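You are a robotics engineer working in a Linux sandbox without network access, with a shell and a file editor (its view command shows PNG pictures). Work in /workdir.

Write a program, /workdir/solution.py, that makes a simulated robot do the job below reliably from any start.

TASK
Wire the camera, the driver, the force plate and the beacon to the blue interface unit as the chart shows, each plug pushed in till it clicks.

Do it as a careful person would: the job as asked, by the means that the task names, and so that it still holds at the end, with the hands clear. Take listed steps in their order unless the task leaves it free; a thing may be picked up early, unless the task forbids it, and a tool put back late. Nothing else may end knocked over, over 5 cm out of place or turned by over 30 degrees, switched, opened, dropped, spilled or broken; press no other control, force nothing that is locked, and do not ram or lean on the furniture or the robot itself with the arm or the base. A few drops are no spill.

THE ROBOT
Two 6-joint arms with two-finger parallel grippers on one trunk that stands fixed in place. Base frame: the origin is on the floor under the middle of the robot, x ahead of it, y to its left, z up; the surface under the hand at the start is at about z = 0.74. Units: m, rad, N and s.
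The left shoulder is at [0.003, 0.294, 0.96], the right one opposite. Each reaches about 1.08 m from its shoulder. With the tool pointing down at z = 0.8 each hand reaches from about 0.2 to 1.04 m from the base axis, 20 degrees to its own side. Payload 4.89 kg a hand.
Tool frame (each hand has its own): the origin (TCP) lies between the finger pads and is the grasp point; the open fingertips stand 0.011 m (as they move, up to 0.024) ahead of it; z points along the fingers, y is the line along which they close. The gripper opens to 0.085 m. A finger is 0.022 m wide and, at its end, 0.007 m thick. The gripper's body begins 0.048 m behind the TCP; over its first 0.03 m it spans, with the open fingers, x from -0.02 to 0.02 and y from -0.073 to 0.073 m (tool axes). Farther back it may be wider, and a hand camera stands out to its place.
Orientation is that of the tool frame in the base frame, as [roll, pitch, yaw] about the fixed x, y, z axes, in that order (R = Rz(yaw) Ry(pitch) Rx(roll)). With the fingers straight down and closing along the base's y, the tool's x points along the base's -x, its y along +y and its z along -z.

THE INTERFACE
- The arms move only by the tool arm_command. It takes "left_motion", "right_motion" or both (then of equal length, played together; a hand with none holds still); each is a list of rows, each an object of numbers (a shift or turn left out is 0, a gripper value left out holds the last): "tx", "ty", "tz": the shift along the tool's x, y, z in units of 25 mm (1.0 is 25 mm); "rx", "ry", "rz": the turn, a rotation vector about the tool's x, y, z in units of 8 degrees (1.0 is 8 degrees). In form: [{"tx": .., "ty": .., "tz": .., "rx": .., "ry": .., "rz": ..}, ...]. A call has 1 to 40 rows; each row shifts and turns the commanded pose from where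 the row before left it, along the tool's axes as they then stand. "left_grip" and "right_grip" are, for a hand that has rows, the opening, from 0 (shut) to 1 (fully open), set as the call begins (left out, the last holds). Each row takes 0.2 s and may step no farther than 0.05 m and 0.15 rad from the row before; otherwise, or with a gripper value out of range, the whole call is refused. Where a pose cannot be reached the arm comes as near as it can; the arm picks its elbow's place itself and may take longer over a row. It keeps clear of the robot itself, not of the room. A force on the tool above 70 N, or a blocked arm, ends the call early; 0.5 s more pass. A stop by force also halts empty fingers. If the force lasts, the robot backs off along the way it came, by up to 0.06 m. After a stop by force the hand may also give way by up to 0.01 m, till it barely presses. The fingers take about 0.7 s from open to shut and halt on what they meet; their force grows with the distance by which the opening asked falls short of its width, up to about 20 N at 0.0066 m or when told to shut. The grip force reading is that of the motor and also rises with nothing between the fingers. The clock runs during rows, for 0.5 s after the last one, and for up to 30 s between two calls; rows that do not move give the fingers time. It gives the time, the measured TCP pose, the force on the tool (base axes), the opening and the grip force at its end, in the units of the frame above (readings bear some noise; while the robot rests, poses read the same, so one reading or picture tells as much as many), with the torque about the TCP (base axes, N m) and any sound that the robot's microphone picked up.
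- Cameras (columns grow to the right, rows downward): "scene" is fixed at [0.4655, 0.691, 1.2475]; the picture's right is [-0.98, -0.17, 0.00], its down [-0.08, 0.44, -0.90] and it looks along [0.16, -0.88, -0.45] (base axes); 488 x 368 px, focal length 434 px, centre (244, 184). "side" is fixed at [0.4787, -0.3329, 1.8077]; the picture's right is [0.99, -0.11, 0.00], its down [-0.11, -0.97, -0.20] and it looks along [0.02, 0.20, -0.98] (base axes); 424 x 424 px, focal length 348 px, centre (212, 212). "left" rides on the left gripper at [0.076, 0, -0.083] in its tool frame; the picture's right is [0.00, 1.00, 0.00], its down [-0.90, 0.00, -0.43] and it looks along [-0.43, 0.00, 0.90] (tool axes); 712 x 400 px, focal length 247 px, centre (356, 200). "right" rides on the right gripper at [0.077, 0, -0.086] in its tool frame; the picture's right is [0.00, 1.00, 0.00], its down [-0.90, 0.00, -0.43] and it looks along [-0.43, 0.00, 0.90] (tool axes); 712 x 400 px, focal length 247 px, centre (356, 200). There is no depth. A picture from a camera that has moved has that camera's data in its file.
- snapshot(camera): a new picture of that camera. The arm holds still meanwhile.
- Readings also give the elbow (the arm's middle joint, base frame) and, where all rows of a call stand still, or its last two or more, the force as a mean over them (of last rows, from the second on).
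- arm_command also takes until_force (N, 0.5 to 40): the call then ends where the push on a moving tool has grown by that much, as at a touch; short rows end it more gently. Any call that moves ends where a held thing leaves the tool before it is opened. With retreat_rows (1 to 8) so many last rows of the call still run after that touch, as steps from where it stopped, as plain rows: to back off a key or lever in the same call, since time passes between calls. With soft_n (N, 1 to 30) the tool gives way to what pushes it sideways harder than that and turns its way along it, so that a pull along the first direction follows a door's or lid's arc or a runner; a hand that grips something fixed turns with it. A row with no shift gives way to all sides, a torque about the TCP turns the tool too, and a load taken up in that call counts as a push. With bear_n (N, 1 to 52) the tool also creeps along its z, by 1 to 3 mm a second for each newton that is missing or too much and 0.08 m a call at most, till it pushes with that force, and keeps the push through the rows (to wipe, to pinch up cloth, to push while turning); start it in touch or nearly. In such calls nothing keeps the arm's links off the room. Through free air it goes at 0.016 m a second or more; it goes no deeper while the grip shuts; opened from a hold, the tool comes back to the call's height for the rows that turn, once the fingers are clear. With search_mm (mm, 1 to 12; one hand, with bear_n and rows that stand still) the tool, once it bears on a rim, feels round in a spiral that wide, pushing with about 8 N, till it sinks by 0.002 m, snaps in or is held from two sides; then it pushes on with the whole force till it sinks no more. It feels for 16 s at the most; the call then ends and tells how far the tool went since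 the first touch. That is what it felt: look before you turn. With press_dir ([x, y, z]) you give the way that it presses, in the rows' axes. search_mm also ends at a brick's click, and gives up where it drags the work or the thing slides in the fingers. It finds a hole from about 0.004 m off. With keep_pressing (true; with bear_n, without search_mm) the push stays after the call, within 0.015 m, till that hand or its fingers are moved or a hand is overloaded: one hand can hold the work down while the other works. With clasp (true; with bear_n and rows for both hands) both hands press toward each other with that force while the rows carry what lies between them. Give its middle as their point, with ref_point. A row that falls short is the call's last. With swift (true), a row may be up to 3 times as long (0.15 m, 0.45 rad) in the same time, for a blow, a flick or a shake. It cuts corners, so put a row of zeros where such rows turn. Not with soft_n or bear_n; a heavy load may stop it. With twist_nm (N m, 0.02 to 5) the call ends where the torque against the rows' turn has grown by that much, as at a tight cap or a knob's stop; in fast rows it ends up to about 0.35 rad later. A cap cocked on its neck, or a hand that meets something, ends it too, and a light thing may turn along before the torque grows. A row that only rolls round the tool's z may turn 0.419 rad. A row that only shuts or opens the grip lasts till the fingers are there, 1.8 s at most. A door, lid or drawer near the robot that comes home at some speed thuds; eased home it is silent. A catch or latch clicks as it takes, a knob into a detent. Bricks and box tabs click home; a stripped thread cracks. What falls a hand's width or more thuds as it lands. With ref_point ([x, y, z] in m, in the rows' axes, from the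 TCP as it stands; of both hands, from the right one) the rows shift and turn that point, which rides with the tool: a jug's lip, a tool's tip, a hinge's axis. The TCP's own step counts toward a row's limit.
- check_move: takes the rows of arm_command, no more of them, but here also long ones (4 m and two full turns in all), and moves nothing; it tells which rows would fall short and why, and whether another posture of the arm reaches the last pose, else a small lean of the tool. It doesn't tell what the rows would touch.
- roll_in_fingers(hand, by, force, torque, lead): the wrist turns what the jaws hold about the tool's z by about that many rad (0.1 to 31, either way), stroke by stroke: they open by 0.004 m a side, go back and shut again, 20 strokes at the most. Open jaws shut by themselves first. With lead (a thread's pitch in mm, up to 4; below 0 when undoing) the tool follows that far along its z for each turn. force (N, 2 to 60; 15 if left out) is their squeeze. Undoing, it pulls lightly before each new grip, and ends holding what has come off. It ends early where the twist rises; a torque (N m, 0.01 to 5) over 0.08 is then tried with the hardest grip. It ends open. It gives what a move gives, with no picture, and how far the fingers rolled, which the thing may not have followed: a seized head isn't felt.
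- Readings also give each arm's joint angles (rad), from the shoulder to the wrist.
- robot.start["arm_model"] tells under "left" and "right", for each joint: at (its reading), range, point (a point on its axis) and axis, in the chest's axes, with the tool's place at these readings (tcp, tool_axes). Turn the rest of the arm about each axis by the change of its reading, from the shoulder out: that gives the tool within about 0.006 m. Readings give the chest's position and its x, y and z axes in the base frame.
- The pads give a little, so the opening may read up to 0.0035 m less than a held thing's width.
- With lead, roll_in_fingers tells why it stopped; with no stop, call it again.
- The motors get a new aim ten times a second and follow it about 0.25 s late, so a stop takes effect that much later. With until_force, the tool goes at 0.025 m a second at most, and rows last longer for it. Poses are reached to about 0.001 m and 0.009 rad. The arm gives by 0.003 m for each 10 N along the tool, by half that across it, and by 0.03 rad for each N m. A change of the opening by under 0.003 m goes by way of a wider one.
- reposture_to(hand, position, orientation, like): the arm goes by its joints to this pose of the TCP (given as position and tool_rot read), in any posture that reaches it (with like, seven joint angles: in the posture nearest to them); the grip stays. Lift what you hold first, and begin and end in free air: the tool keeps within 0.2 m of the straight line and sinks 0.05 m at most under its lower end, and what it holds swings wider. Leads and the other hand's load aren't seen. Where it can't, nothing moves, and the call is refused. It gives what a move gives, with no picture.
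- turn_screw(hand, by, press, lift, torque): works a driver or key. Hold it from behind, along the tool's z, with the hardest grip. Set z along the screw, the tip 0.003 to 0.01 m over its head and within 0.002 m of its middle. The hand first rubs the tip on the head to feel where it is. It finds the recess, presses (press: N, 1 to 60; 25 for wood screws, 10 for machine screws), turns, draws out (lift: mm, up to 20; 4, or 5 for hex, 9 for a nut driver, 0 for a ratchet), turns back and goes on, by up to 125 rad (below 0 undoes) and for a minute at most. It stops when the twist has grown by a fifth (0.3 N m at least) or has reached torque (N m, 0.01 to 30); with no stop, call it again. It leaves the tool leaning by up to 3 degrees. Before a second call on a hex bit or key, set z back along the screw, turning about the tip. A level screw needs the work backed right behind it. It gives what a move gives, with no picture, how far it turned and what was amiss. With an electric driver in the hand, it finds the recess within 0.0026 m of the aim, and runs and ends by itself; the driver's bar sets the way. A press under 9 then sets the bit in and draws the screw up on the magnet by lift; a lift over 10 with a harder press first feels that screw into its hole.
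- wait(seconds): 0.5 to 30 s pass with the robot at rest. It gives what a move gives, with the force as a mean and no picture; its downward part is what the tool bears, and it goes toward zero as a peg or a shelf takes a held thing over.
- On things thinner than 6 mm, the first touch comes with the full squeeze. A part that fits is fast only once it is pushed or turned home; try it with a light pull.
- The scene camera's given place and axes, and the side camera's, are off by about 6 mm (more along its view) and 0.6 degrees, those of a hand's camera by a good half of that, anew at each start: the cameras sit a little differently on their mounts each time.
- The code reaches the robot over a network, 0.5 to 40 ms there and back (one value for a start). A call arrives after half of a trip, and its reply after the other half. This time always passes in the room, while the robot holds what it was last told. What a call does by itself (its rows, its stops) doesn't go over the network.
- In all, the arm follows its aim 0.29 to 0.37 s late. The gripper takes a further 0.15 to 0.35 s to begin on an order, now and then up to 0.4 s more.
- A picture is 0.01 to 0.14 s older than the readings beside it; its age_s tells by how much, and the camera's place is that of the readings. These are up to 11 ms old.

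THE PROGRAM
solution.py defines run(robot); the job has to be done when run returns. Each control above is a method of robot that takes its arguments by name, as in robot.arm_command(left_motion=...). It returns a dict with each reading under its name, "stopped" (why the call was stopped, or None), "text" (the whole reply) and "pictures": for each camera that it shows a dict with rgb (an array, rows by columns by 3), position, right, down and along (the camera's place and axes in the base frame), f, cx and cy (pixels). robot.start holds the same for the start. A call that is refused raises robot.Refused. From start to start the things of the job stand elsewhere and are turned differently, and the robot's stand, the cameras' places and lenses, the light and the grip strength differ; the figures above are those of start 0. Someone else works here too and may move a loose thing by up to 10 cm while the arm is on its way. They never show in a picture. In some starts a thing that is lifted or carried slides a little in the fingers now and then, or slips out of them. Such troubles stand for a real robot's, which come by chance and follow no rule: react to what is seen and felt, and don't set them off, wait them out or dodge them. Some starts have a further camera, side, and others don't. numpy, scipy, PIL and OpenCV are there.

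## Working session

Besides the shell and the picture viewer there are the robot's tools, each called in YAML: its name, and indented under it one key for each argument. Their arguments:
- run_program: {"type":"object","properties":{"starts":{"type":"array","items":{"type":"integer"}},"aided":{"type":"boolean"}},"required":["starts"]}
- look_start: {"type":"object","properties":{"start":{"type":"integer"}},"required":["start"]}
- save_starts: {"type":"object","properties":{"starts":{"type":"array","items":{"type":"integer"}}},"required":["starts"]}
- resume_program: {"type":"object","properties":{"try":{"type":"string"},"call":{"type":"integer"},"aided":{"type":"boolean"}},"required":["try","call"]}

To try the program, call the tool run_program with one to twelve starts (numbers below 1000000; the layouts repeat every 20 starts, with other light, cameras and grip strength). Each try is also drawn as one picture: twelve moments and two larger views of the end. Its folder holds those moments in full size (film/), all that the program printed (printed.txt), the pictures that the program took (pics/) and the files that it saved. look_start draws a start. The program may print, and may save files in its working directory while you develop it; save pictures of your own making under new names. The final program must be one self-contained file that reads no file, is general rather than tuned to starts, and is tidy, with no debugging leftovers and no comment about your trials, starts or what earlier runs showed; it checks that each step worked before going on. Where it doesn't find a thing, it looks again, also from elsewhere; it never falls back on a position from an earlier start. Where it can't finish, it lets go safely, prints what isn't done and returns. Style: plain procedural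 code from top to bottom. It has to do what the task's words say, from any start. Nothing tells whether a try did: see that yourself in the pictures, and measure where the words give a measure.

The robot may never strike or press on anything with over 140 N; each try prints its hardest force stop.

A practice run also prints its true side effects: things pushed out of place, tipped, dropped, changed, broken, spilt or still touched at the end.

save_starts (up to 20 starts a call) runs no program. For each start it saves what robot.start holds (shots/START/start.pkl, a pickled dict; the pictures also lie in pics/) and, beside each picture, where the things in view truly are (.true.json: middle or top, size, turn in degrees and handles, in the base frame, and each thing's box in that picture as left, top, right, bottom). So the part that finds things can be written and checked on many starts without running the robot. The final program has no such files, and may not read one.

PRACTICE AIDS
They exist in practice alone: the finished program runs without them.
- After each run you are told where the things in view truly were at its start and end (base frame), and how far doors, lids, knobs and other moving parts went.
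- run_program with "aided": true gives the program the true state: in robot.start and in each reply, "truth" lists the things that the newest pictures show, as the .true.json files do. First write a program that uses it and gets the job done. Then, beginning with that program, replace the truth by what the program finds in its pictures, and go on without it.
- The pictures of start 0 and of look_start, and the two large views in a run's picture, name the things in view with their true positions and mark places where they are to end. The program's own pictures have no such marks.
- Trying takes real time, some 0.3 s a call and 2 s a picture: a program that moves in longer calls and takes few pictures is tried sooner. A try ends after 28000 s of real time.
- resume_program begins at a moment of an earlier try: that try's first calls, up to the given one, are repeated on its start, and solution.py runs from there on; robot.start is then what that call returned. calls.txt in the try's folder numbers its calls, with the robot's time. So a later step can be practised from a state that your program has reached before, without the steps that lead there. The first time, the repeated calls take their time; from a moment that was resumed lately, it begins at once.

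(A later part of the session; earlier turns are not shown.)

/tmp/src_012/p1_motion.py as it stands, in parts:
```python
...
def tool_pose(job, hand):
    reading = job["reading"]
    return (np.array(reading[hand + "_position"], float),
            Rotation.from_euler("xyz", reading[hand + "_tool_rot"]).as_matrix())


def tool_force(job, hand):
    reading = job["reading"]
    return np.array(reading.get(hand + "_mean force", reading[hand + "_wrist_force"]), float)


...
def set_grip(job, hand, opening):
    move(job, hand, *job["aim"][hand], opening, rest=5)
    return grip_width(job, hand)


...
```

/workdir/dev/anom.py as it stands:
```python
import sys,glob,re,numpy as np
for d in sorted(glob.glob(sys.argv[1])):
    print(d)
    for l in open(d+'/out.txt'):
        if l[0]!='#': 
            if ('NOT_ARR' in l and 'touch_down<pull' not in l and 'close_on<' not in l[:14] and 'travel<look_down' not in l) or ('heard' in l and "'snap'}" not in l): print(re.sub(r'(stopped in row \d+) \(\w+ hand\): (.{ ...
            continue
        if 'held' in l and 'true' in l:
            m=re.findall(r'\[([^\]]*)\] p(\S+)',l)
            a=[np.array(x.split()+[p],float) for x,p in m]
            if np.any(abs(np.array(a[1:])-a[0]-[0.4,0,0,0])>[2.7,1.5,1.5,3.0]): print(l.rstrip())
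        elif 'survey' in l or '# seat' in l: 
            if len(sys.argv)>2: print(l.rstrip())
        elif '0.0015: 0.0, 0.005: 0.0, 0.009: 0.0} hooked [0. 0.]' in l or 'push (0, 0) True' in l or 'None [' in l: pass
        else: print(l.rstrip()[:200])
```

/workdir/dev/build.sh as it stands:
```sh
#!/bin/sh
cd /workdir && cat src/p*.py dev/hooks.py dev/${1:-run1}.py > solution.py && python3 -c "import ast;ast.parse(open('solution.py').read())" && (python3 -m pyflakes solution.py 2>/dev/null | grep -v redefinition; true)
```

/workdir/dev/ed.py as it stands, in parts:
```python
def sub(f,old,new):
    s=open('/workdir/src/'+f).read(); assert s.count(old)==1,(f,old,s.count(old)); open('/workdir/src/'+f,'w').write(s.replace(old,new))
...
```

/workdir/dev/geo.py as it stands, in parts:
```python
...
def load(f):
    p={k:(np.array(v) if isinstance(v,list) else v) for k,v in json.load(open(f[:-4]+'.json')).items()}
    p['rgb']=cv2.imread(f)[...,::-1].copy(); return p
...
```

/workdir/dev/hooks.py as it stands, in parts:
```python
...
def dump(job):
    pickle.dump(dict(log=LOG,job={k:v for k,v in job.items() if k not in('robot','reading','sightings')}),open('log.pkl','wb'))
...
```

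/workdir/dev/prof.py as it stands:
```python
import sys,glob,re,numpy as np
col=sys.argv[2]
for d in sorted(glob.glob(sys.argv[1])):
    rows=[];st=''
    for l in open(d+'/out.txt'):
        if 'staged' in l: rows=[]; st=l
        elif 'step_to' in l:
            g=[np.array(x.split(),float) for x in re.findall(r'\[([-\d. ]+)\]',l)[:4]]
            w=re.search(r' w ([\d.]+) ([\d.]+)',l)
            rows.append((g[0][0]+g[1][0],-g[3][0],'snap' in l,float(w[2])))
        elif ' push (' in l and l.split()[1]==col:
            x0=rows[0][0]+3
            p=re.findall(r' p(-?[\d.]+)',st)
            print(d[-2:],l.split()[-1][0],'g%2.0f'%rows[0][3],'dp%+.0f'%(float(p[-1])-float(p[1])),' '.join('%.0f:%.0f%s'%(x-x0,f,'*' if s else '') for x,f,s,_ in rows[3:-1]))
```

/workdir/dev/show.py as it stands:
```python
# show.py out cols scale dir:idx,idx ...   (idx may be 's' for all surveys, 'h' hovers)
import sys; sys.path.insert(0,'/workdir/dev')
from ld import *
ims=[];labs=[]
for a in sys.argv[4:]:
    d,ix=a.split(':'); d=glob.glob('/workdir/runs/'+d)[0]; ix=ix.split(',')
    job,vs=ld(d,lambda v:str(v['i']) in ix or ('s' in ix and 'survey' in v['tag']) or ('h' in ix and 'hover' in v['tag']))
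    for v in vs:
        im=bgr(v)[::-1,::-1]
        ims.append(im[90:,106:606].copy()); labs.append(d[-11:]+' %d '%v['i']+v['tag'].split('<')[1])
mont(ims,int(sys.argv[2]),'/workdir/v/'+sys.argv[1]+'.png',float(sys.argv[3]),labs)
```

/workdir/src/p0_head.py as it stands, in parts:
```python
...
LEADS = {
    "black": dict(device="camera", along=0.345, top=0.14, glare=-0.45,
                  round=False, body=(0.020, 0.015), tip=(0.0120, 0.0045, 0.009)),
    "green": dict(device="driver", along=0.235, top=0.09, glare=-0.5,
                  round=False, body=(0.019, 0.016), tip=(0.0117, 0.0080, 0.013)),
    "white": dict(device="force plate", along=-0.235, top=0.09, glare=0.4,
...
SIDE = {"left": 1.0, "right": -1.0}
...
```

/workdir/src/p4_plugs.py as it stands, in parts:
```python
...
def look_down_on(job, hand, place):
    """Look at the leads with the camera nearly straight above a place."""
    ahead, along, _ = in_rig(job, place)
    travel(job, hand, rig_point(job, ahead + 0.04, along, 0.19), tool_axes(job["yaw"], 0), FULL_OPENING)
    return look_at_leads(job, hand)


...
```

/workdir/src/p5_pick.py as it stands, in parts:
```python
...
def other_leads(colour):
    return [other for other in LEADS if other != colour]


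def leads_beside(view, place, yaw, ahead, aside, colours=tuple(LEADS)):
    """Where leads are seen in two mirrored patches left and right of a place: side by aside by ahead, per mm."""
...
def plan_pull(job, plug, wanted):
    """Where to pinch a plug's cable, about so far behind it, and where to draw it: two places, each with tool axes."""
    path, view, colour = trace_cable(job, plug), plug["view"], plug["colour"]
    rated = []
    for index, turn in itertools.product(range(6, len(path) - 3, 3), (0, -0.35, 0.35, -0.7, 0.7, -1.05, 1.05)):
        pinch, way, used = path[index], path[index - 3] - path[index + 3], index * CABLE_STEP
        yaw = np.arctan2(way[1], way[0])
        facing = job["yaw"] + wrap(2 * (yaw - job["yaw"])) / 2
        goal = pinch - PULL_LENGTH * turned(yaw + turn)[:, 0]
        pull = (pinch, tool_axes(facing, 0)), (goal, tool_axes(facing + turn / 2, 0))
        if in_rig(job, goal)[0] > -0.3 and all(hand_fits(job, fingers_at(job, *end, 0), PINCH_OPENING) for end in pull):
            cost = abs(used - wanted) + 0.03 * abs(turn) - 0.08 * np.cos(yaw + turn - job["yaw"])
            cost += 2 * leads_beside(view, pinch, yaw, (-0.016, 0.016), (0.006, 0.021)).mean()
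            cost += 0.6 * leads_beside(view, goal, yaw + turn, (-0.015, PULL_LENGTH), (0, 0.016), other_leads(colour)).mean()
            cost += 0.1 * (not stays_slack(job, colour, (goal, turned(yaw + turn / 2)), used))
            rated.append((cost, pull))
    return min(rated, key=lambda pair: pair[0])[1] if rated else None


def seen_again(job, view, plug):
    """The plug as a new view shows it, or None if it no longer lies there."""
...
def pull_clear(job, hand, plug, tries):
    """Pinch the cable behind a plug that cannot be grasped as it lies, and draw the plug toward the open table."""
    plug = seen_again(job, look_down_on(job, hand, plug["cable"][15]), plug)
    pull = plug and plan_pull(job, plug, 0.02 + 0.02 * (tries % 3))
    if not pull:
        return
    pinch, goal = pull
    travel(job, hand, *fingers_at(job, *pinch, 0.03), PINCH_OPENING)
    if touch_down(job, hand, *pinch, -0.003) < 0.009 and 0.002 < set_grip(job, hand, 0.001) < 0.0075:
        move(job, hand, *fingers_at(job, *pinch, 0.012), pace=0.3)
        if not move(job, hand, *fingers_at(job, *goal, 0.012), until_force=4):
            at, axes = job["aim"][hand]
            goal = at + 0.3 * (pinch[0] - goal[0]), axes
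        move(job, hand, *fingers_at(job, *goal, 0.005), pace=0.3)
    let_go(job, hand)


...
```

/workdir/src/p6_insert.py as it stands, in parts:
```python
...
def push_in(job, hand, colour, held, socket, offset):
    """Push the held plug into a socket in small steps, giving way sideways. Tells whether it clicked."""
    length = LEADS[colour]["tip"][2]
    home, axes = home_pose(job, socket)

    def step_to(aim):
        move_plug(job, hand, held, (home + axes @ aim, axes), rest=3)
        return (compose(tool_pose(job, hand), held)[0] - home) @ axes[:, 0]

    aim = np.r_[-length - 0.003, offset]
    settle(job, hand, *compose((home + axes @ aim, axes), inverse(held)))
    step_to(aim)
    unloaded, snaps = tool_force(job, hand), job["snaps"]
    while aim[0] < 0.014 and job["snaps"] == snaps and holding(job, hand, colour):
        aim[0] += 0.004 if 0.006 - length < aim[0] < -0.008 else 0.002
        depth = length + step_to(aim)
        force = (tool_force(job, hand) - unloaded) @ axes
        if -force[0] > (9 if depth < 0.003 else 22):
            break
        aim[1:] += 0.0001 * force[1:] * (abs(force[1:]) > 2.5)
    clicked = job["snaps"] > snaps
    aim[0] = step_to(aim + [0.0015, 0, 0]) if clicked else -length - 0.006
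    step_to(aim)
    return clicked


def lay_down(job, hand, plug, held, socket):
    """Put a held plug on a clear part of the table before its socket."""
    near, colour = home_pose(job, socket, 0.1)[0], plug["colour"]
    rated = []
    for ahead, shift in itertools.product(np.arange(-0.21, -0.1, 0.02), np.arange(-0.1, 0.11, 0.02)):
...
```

```bash
cd /workdir && python3 dev/prof.py 'runs/015*' white; python3 dev/prof.py 'runs/015_start6[0-4]' green;  python3 dev/prof.py 'runs/015_start6[0-4]' black;  python3 dev/prof.py 'runs/015_start6[0-4]' orange
```

```text
60 T g26 dp-0 2:0 5:0 6:-0 10:1 14:3 18:4 20:11 22:9 24:9 26:9 28:9 30:9* 30:15
60 T g26 dp-0 2:-0 5:0 7:-0 11:1 14:4 18:3 20:10 22:9 24:9 26:9 28:9 30:8* 31:11
61 T g37 dp+0 2:-0 4:1 6:1 11:1 14:3 19:4 20:10 23:9 25:9 26:9 28:9 31:9* 31:13
61 T g36 dp-0 3:1 5:-0 7:0 11:2 15:3 18:6 20:12 23:9 25:9 27:9 30:9* 30:10
62 T g32 dp+0 3:0 5:0 7:0 11:1 15:3 18:4 20:10 24:9 25:9 27:9 28:9 31:10* 31:16
62 T g30 dp+0 3:0 5:0 7:1 10:2 15:3 18:3 20:9 21:11 24:9 26:9 28:9 31:9* 31:12
63 T g27 dp-0 3:-0 5:-0 7:0 10:0 14:4 19:4 20:9 23:10 26:9 28:9 30:9 31:9* 32:14
63 T g27 dp+0 3:1 5:1 6:-1 11:2 14:3 18:5 20:12 22:8 24:9 26:9 27:9 29:9* 30:12
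64 T g32 dp+0 4:0 6:-0 8:1 11:2 14:3 18:6 20:11 24:9 25:9 28:9 29:9* 29:9
64 T g31 dp+0 4:0 6:-0 8:2 11:2 15:3 19:5 21:11 24:8 25:9 27:9 29:9 31:11* 31:15
65 F g37 dp+5 3:0 4:2 7:1 11:0 12:7 14:13 18:16 19:18 20:23
65 F g37 dp+3 3:0 5:0 7:1 11:1 13:7 17:10 19:16 19:21 21:27
65 F g37 dp+3 4:1 4:4 7:3 11:2 13:8 17:9 20:12 20:17 20:25
65 F g37 dp+3 2:3 2:9 2:17
65 F g37 dp+3 3:3 3:6 3:14 11:5 16:6 18:6 19:14 20:21 21:23
65 F g36 dp+2 4:-0 6:1 8:2 12:1 14:6 18:6 20:12 20:16 21:20 22:25
65 F g37 dp+2 2:1 3:4 6:2 10:2 12:5 16:6 18:12 19:18 20:22 21:25
65 T g36 dp-0 3:2 5:1 7:-0 11:2 15:2 19:8 22:9 23:9 26:9 27:9 29:9* 30:10
66 T g33 dp+0 3:1 5:1 7:2 10:2 14:3 18:3 20:10 22:10 24:9 26:9 28:9 30:9* 31:10
66 T g32 dp+0 2:0 5:0 6:-0 11:2 14:3 18:4 20:10 23:9 24:9 26:9 28:9 30:10* 31:13
67 T g25 dp-3 1:2 4:2 6:2 10:3 13:5 18:5 19:14 20:18 23:15 25:16 26:16 29:15 30:16* 31:19
67 T g25 dp+0 3:0 5:1 8:1 11:3 15:3 18:5 22:10 23:9 25:9 26:9 29:9* 30:10
68 T g28 dp+0 3:0 5:1 8:0 11:1 14:3 18:4 20:10 23:9 24:9 27:9 29:9 31:10* 31:14
68 T g27 dp+0 3:0 5:0 8:-0 11:1 14:3 18:4 20:10 22:10 25:9 27:9 29:9 31:9* 31:11
69 T g24 dp+0 3:0 4:2 6:1 11:2 14:3 19:4 21:10 23:9 25:9 27:9 29:9 31:9* 31:13
69 T g24 dp+0 2:2 4:2 5:1 10:1 14:3 17:3 20:10 22:12 23:9 26:9 27:8 30:9* 31:10
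70 T g29 dp+0 2:-0 5:0 7:1 10:2 14:3 18:6 21:9 24:9 26:9 28:9 30:9* 30:10
70 T g28 dp+0 3:0 5:0 8:0 12:3 15:3 19:5 21:11 23:8 25:9 26:9 29:9 30:9* 31:13
71 T g31 dp-1 3:4 5:1 7:1 12:3 15:3 18:6 20:12 23:9 25:9 28:9 30:9* 30:12
71 T g30 dp+0 3:1 5:0 7:0 11:2 14:3 18:4 20:10 22:9 24:9 27:9 29:9* 30:9
60 T g24 dp-0 2:2 4:4 6:3 7:6 9:10 9:12 12:9* 13:12
60 T g23 dp-0 2:0 4:3 6:3 8:4 8:7 10:10 12:12 14:9* 14:13
61 T g31 dp+0 4:2 5:4 7:4 8:7 9:9 10:12 12:9* 14:11
61 T g31 dp+0 3:1 4:3 7:3 8:5 8:7 10:11 13:9* 14:10
62 T g27 dp+0 3:1 5:4 7:3 8:6 9:9 10:11 12:9* 14:9
62 T g27 dp-0 3:2 4:4 6:3 7:6 8:8 10:12 12:9* 13:9
63 T g22 dp+0 4:0 5:3 7:3 8:3 10:8 10:10 11:12 15:10* 15:12
63 T g23 dp+0 4:1 4:2 6:3 7:4 9:9 10:10 12:9 14:9* 14:12
64 T g28 dp+0 2:-0 4:2 6:4 7:3 8:6 10:11 10:13 14:9* 14:13
64 T g27 dp+0 2:0 4:3 5:4 8:7 8:9 9:13 13:10* 13:11
60 T g26 dp-0 2:3 3:6 4:9 5:12 8:9* 9:9
60 T g25 dp+0 3:3 3:4 5:7 6:9 8:9 10:9* 10:11
61 T g35 dp-4 3:4 4:6 5:9 6:12 9:9* 10:11
61 T g34 dp+0 2:2 4:6 5:8 6:11 9:9* 9:9
62 T g30 dp+0 2:3 4:5 4:8 6:11 9:9* 10:12
62 T g31 dp+0 2:2 3:5 4:7 5:10 8:9 10:10* 10:12
63 T g26 dp-0 2:2 4:6 5:9 6:11 9:9 10:10* 10:12
63 T g25 dp-0 1:4 3:7 4:8 4:9 5:11 9:9* 10:11
64 T g31 dp+0 2:2 3:5 4:8 5:10 7:9 9:9* 9:12
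64 T g32 dp-0 2:1 3:5 5:8 6:12 6:12 10:10* 11:11
60 T g23 dp+0 2:2 3:5 5:6 6:10 8:9 10:9* 10:13
60 T g23 dp+0 2:2 4:5 5:7 6:10 9:9 11:9* 11:12
61 T g33 dp-0 3:4 4:6 5:9 6:12 9:9* 10:11
61 T g33 dp-0 2:2 4:5 5:7 6:9 8:9 10:9* 10:12
62 T g28 dp+0 2:2 4:5 5:8 6:10 8:9 10:9* 11:12
62 T g28 dp+0 3:1 4:3 6:4 7:8 7:11 10:9* 12:10
63 T g22 dp+0 2:2 3:5 5:7 6:10 8:10 10:9* 10:12
63 T g23 dp-0 2:2 4:5 5:7 6:11 8:9 10:10* 10:17
64 T g28 dp+0 2:2 4:4 5:7 6:9 7:12 11:9* 11:11
64 T g34 dp+0 2:2 4:5 5:7 6:10 8:9 10:9* 11:14
```

```bash
cd /workdir && python3 dev/show.py a 3 1 '015*65:52,53,58,60,62,92'; sed -n 425,443p runs/015_start65/out.txt | cut -c1-170
```

```text
# white PICK hindered 57 ([-36.0, 9.0], -30, 0.94) 
    travel<look_down_on r [733.3 -88.9 929.9] e [-1.5  0.4  0.1] [-0.1 -0.3 -0. ]   F [ 0.4 -0.3 -0.5] w 0.0852 0.0 t 650.1 
  look 58 r look_at_leads<look_down_on<pull_clear
#    pull 58 [[-89.0, 16.0], [-134.0, -14.0]]
    travel<pull_clear r [ 693.3 -104.5  909.9] e [-0.5 -1.7  1. ] [-0.1 -0.4 -0. ]   F [ 0.  -0.1  1.2] w 0.0178 0.0 t 652.5 
    travel<pull_clear r [ 693.3 -104.5  793.7] e [-0.8  1.3  0.3] [-0.  -0.4  0. ]   F [-0.3 -0.1  0.2] w 0.0178 0.0 t 654.7 
    touch_down<pull_clear r [ 693.3 -104.5  760.7] e [-0.5 -0.9  3.5] [ 0.  -0.3  0.1] NOT_ARRIVED stopped in row 4 (right hand): the force on the tool changed by as much
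    settle<touch_down r [ 693.3 -104.5  765.2] e [ 0.   0.4 -1. ] [-0.2  0.1  0. ]   F [ 0.1 -0.5  0.4] w 0.0178 0.0 t 658.0 
    settle<touch_down r [ 693.3 -104.5  765.2] e [0.2 0.5 0. ] [-0.2  0.1  0. ]   F [-0.7 -0.1 -0.1] w 0.0178 0.1 t 659.0 
    set_grip<pull_clear r [ 693.3 -104.5  765.2] e [ 0.6  0.8 -0.8] [-0.2  0.1  0. ]   F [0.8 0.6 0.2] w 0.0027 38.6 t 661.4 
    pull_clear<wire_lead r [ 693.3 -104.5  775.7] e [ 0.5 -0.1 -1.2] [-0.3  0.1 -0. ]   F [-0.8 -0.2 -0.5] w 0.0031 38.6 t 662.8 
    pull_clear<wire_lead r [ 647.5 -135.   775.7] e [44.9 29.  -0. ] [ -0.3   0.1 -18.8] NOT_ARRIVED stopped in row 3 (right hand): the force on the tool changed by as mu
    pull_clear<wire_lead r [706.2 -96.7 768.7] e [-3.3  2.   0.2] [0.  0.1 0.1]   F [-9.1  0.3  1.8] w 0.0031 38.3 t 665.7 
    set_grip<let_go r [706.2 -96.7 768.7] e [-4.3  2.4  0.3] [0.  0.  0.1]   F [-0.9 -0.2  0.3] w 0.0131 0.2 t 669.0 
    let_go<pull_clear r [706.3 -96.5 803.7] e [-1.   1.7 -0.4] [0.  0.  0.1]   F [-0.4  0.  -0.6] w 0.0131 0.1 t 670.8 
    travel<look_at r [706.3 -96.5 909.9] e [-0.2 -0.6 -1.5] [0.  0.  0.1]   F [ 0.2  0.7 -0.6] w 0.0131 0.1 t 673.0 
    travel<look_at r [ 653.5 -248.9  978.6] e [ 0.7 -0.5 -0.8] [ 0.5 -0.1 -0.2]   F [ 0.2 -0.2  0.2] w 0.0852 0.0 t 675.8 
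  look 59 r look_at<survey<wire_lead
# white survey 59 [([-33.0, 19.0], -43, 0.7)]
```

View /workdir/v/a.png

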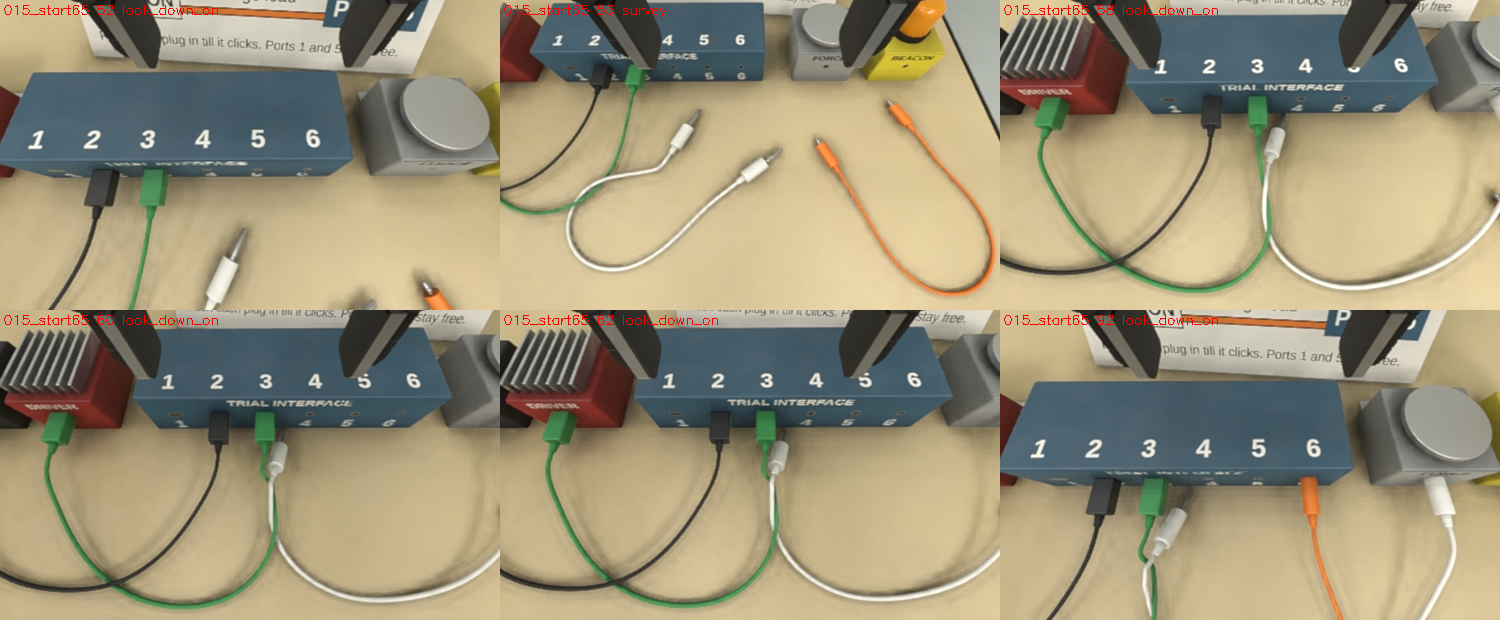

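```bash
cd /workdir/dev && cat ed.py && python3 - <<'E'
from ed import *
sub('p6_insert.py','''    unloaded, snaps = tool_force(job, hand), job["snaps"]
''','''    unloaded, snaps, regrips = tool_force(job, hand), job["snaps"], 0
''')
sub('p6_insert.py','''        if -force[0] > (9 if depth < 0.003 else 22):
            break
        aim[1:] += 0.0001 * force[1:] * (abs(force[1:]) > 2.5)
''','''        aim[1:] += 0.0001 * force[1:] * (abs(force[1:]) > 2.5)
        if -force[0] > (9 if depth < 0.003 else 22):
            if depth < 0.012 or regrips == 2:
                break
            # A plug that binds deep in its socket sets itself straight once the fingers let it.
            aim[0] = depth - length
            step_to(aim)
            set_grip(job, hand, LEADS[colour]["body"][0] + 0.004)
            set_grip(job, hand, 0)
            regrips += 1
''')
sub('p5_pick.py','''            cost += 0.6 * leads_beside(view, goal,''','''            cost += 2 * leads_beside(view, pinch, yaw, (-0.016, 0.016), (0, 0.006), other_leads(colour)).mean()
            cost += 0.6 * leads_beside(view, goal,''')
sub('p5_pick.py','''            goal = at + 0.3 * (pinch[0] - goal[0]), axes''','''            goal = at + 0.3 * (pinch[0] - at), axes''')
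sub('p5_pick.py','''    plug = seen_again(job, look_down_on(job, hand, plug["cable"][15]), plug)
    pull = plug and plan_pull(job, plug, 0.02 + 0.02 * (tries % 3))
''','''    from_above = seen_again(job, look_down_on(job, hand, plug["cable"][15]), plug)
    pull = (from_above or tries) and plan_pull(job, from_above or plug, 0.02 + 0.02 * (tries % 3))
''')
E
cat > mkres.py <<'E'
# mkres.py rundir clicked-at-view  -> dev/run2.py : goes on with the saved rig measure
import sys,pickle,base64
D=pickle.load(open(sys.argv[1]+'/log.pkl','rb')); j=D['job']; v=D['log'][int(sys.argv[2])]
col={'camera':'black',2:'black','driver':'green',3:'green','force plate':'white',4:'white','beacon':'orange',6:'orange'}
j['clicked']={s:col[s] for s in v['clicked']}
open('/workdir/dev/run2.py','w').write('''
import base64
def new_job(robot):
    job=pickle.loads(base64.b64decode(%r)); job.update(robot=robot,reading=robot.start,sightings=[])
    for hand in SIDE: job['aim'][hand]=tool_pose(job,hand)
    JOB.append(job); return job
def measure_rig(job): return None
def read_chart(job): return dict(black=2,green=3,white=4,orange=6)
_run=run
def run(robot):
    try: _run(robot)
    finally: dump(JOB[0])
'''%base64.b64encode(pickle.dumps(j)))
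print(v['clock'],j['clicked'])
E
cd .. && python3 dev/mkres.py runs/015_start65 57 && grep -n -E "\b6(3[5-9]|4[0-9])\.[0-9]" runs/015_start65/calls.txt | cut -c1-120 | head; sh dev/build.sh run2
```

```text
def sub(f,old,new):
    s=open('/workdir/src/'+f).read(); assert s.count(old)==1,(f,old,s.count(old)); open('/workdir/src/'+f,'w').write(s.replace(old,new))
def between(f,a,b,new):
    s=open('/workdir/src/'+f).read(); i=s.index(a); j=s.index(b,i) if b else len(s); open('/workdir/src/'+f,'w').write(s[:i]+new+s[j:])
646.9 {'camera': 'black', 2: 'black', 3: 'green', 'force plate': 'white', 'driver': 'green'}
383:383 635.0 s arm_command
384:384 636.6 s arm_command
385:385 638.2 s arm_command
386:386 640.4 s arm_command
387:387 642.2 s arm_command
388:388 644.1 s arm_command
389:389 646.9 s arm_command
390:390 646.9 s snapshot
```

```bash
cd /workdir && grep -n "regrips\|from_above" solution.py | head; tail -8 solution.py | cut -c1-120; ls runs | tail -3
```

```text
810:    from_above = seen_again(job, look_down_on(job, hand, plug["cable"][15]), plug)
811:    pull = (from_above or tries) and plan_pull(job, from_above or plug, 0.02 + 0.02 * (tries % 3))
960:    unloaded, snaps, regrips = tool_force(job, hand), job["snaps"], 0
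967:            if depth < 0.012 or regrips == 2:
974:            regrips += 1
    for hand in SIDE: job['aim'][hand]=tool_pose(job,hand)
    JOB.append(job); return job
def measure_rig(job): return None
def read_chart(job): return dict(black=2,green=3,white=4,orange=6)
_run=run
def run(robot):
    try: _run(robot)
    finally: dump(JOB[0])
015_start69
015_start70
015_start71
```

resume_program:
  try: "015_start65"
  call: 388
  aided: true

```text
start 65: the program ran to its end; ended at 961 s after 178 calls; force stops 0; side effects: none; picture: runs/016_start65/film.png
truly, at the start (base frame, m): black lead middle [0.527, 0.168, 0.743]; black lead plug middle [0.65, 0.225, 0.747], turned -93.0 degrees; black lead plug middle [0.644, 0.101, 0.747], turned -93.0 degrees; green lead middle [0.599, -0.04, 0.744]; green lead plug middle [0.724, 0.023, 0.748], turned -89.0 degrees; green lead plug middle [0.718, -0.102, 0.748], turned -91.0 degrees; white lead middle [0.574, -0.159, 0.744]; white lead plug middle [0.66, -0.273, 0.748], turned -119.0 degrees; white lead plug middle [0.719, -0.167, 0.748], turned -114.0 degrees; orange lead middle [0.588, -0.459, 0.743]; orange lead plug middle [0.722, -0.46, 0.747], turned -63.0 degrees; orange lead plug middle [0.666, -0.35, 0.747], turned -63.0 degrees; thumb nut middle [0.647, 0.48, 0.751], turned -90.0 degrees; thumb nut middle [0.709, 0.48, 0.751], turned -90.0 degrees; thumb nut middle [0.771, 0.48, 0.751], turned -90.0 degrees
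truly, at the end (base frame, m): black lead middle [0.666, 0.087, 0.758]; black lead plug middle [0.764, 0.224, 0.779], turned -88.0 degrees; black lead plug middle [0.765, -0.05, 0.78], turned -90.0 degrees; green lead middle [0.678, -0.03, 0.758]; green lead plug middle [0.767, 0.115, 0.78], turned -90.0 degrees; green lead plug middle [0.767, -0.097, 0.78], turned -88.0 degrees; white lead middle [0.659, -0.236, 0.756]; white lead plug middle [0.776, -0.355, 0.78], turned -90.0 degrees; white lead plug middle [0.776, -0.144, 0.78], turned -89.0 degrees; orange lead middle [0.657, -0.352, 0.759]; orange lead plug middle [0.766, -0.465, 0.78], turned -90.0 degrees; orange lead plug middle [0.766, -0.238, 0.78], turned -90.0 degrees; palm plate middle [0.768, 0.617, 0.753], turned -78.0 degrees
All four leads are wired as the chart shows; each plug clicked and sits home.
```

```bash
cd /workdir && python3 dev/anom.py 'runs/016*' | cut -c1-200; sh dev/build.sh; python3 dev/show.py a 3 1 '015*62:25,26,27' '015*69:29,30,31' '015*71:40,41,42'
```

```text
runs/016_start65
# white PICK hindered 0 ([-37.0, 9.0], -30, 0.95)
#    pull 1 [[-150.0, -0.0], [-155.0, -55.0]]
#    CAUGHT 4
# white PICK hindered 4 ([-57.0, 17.0], -7, 0.85)
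#    pull 5 [[-155.0, -2.0], [-165.0, -56.0]]
#     white staged 9 held [-1.4 -0.  21.3] p8.6 y0.0 seen [-6.4 -0.  22. ] p8.4 y0.0 true [-4.8 -0.  21.4] p8.2 y1.1 w 0.0154
#    crossed orange 0.0 view 15
```

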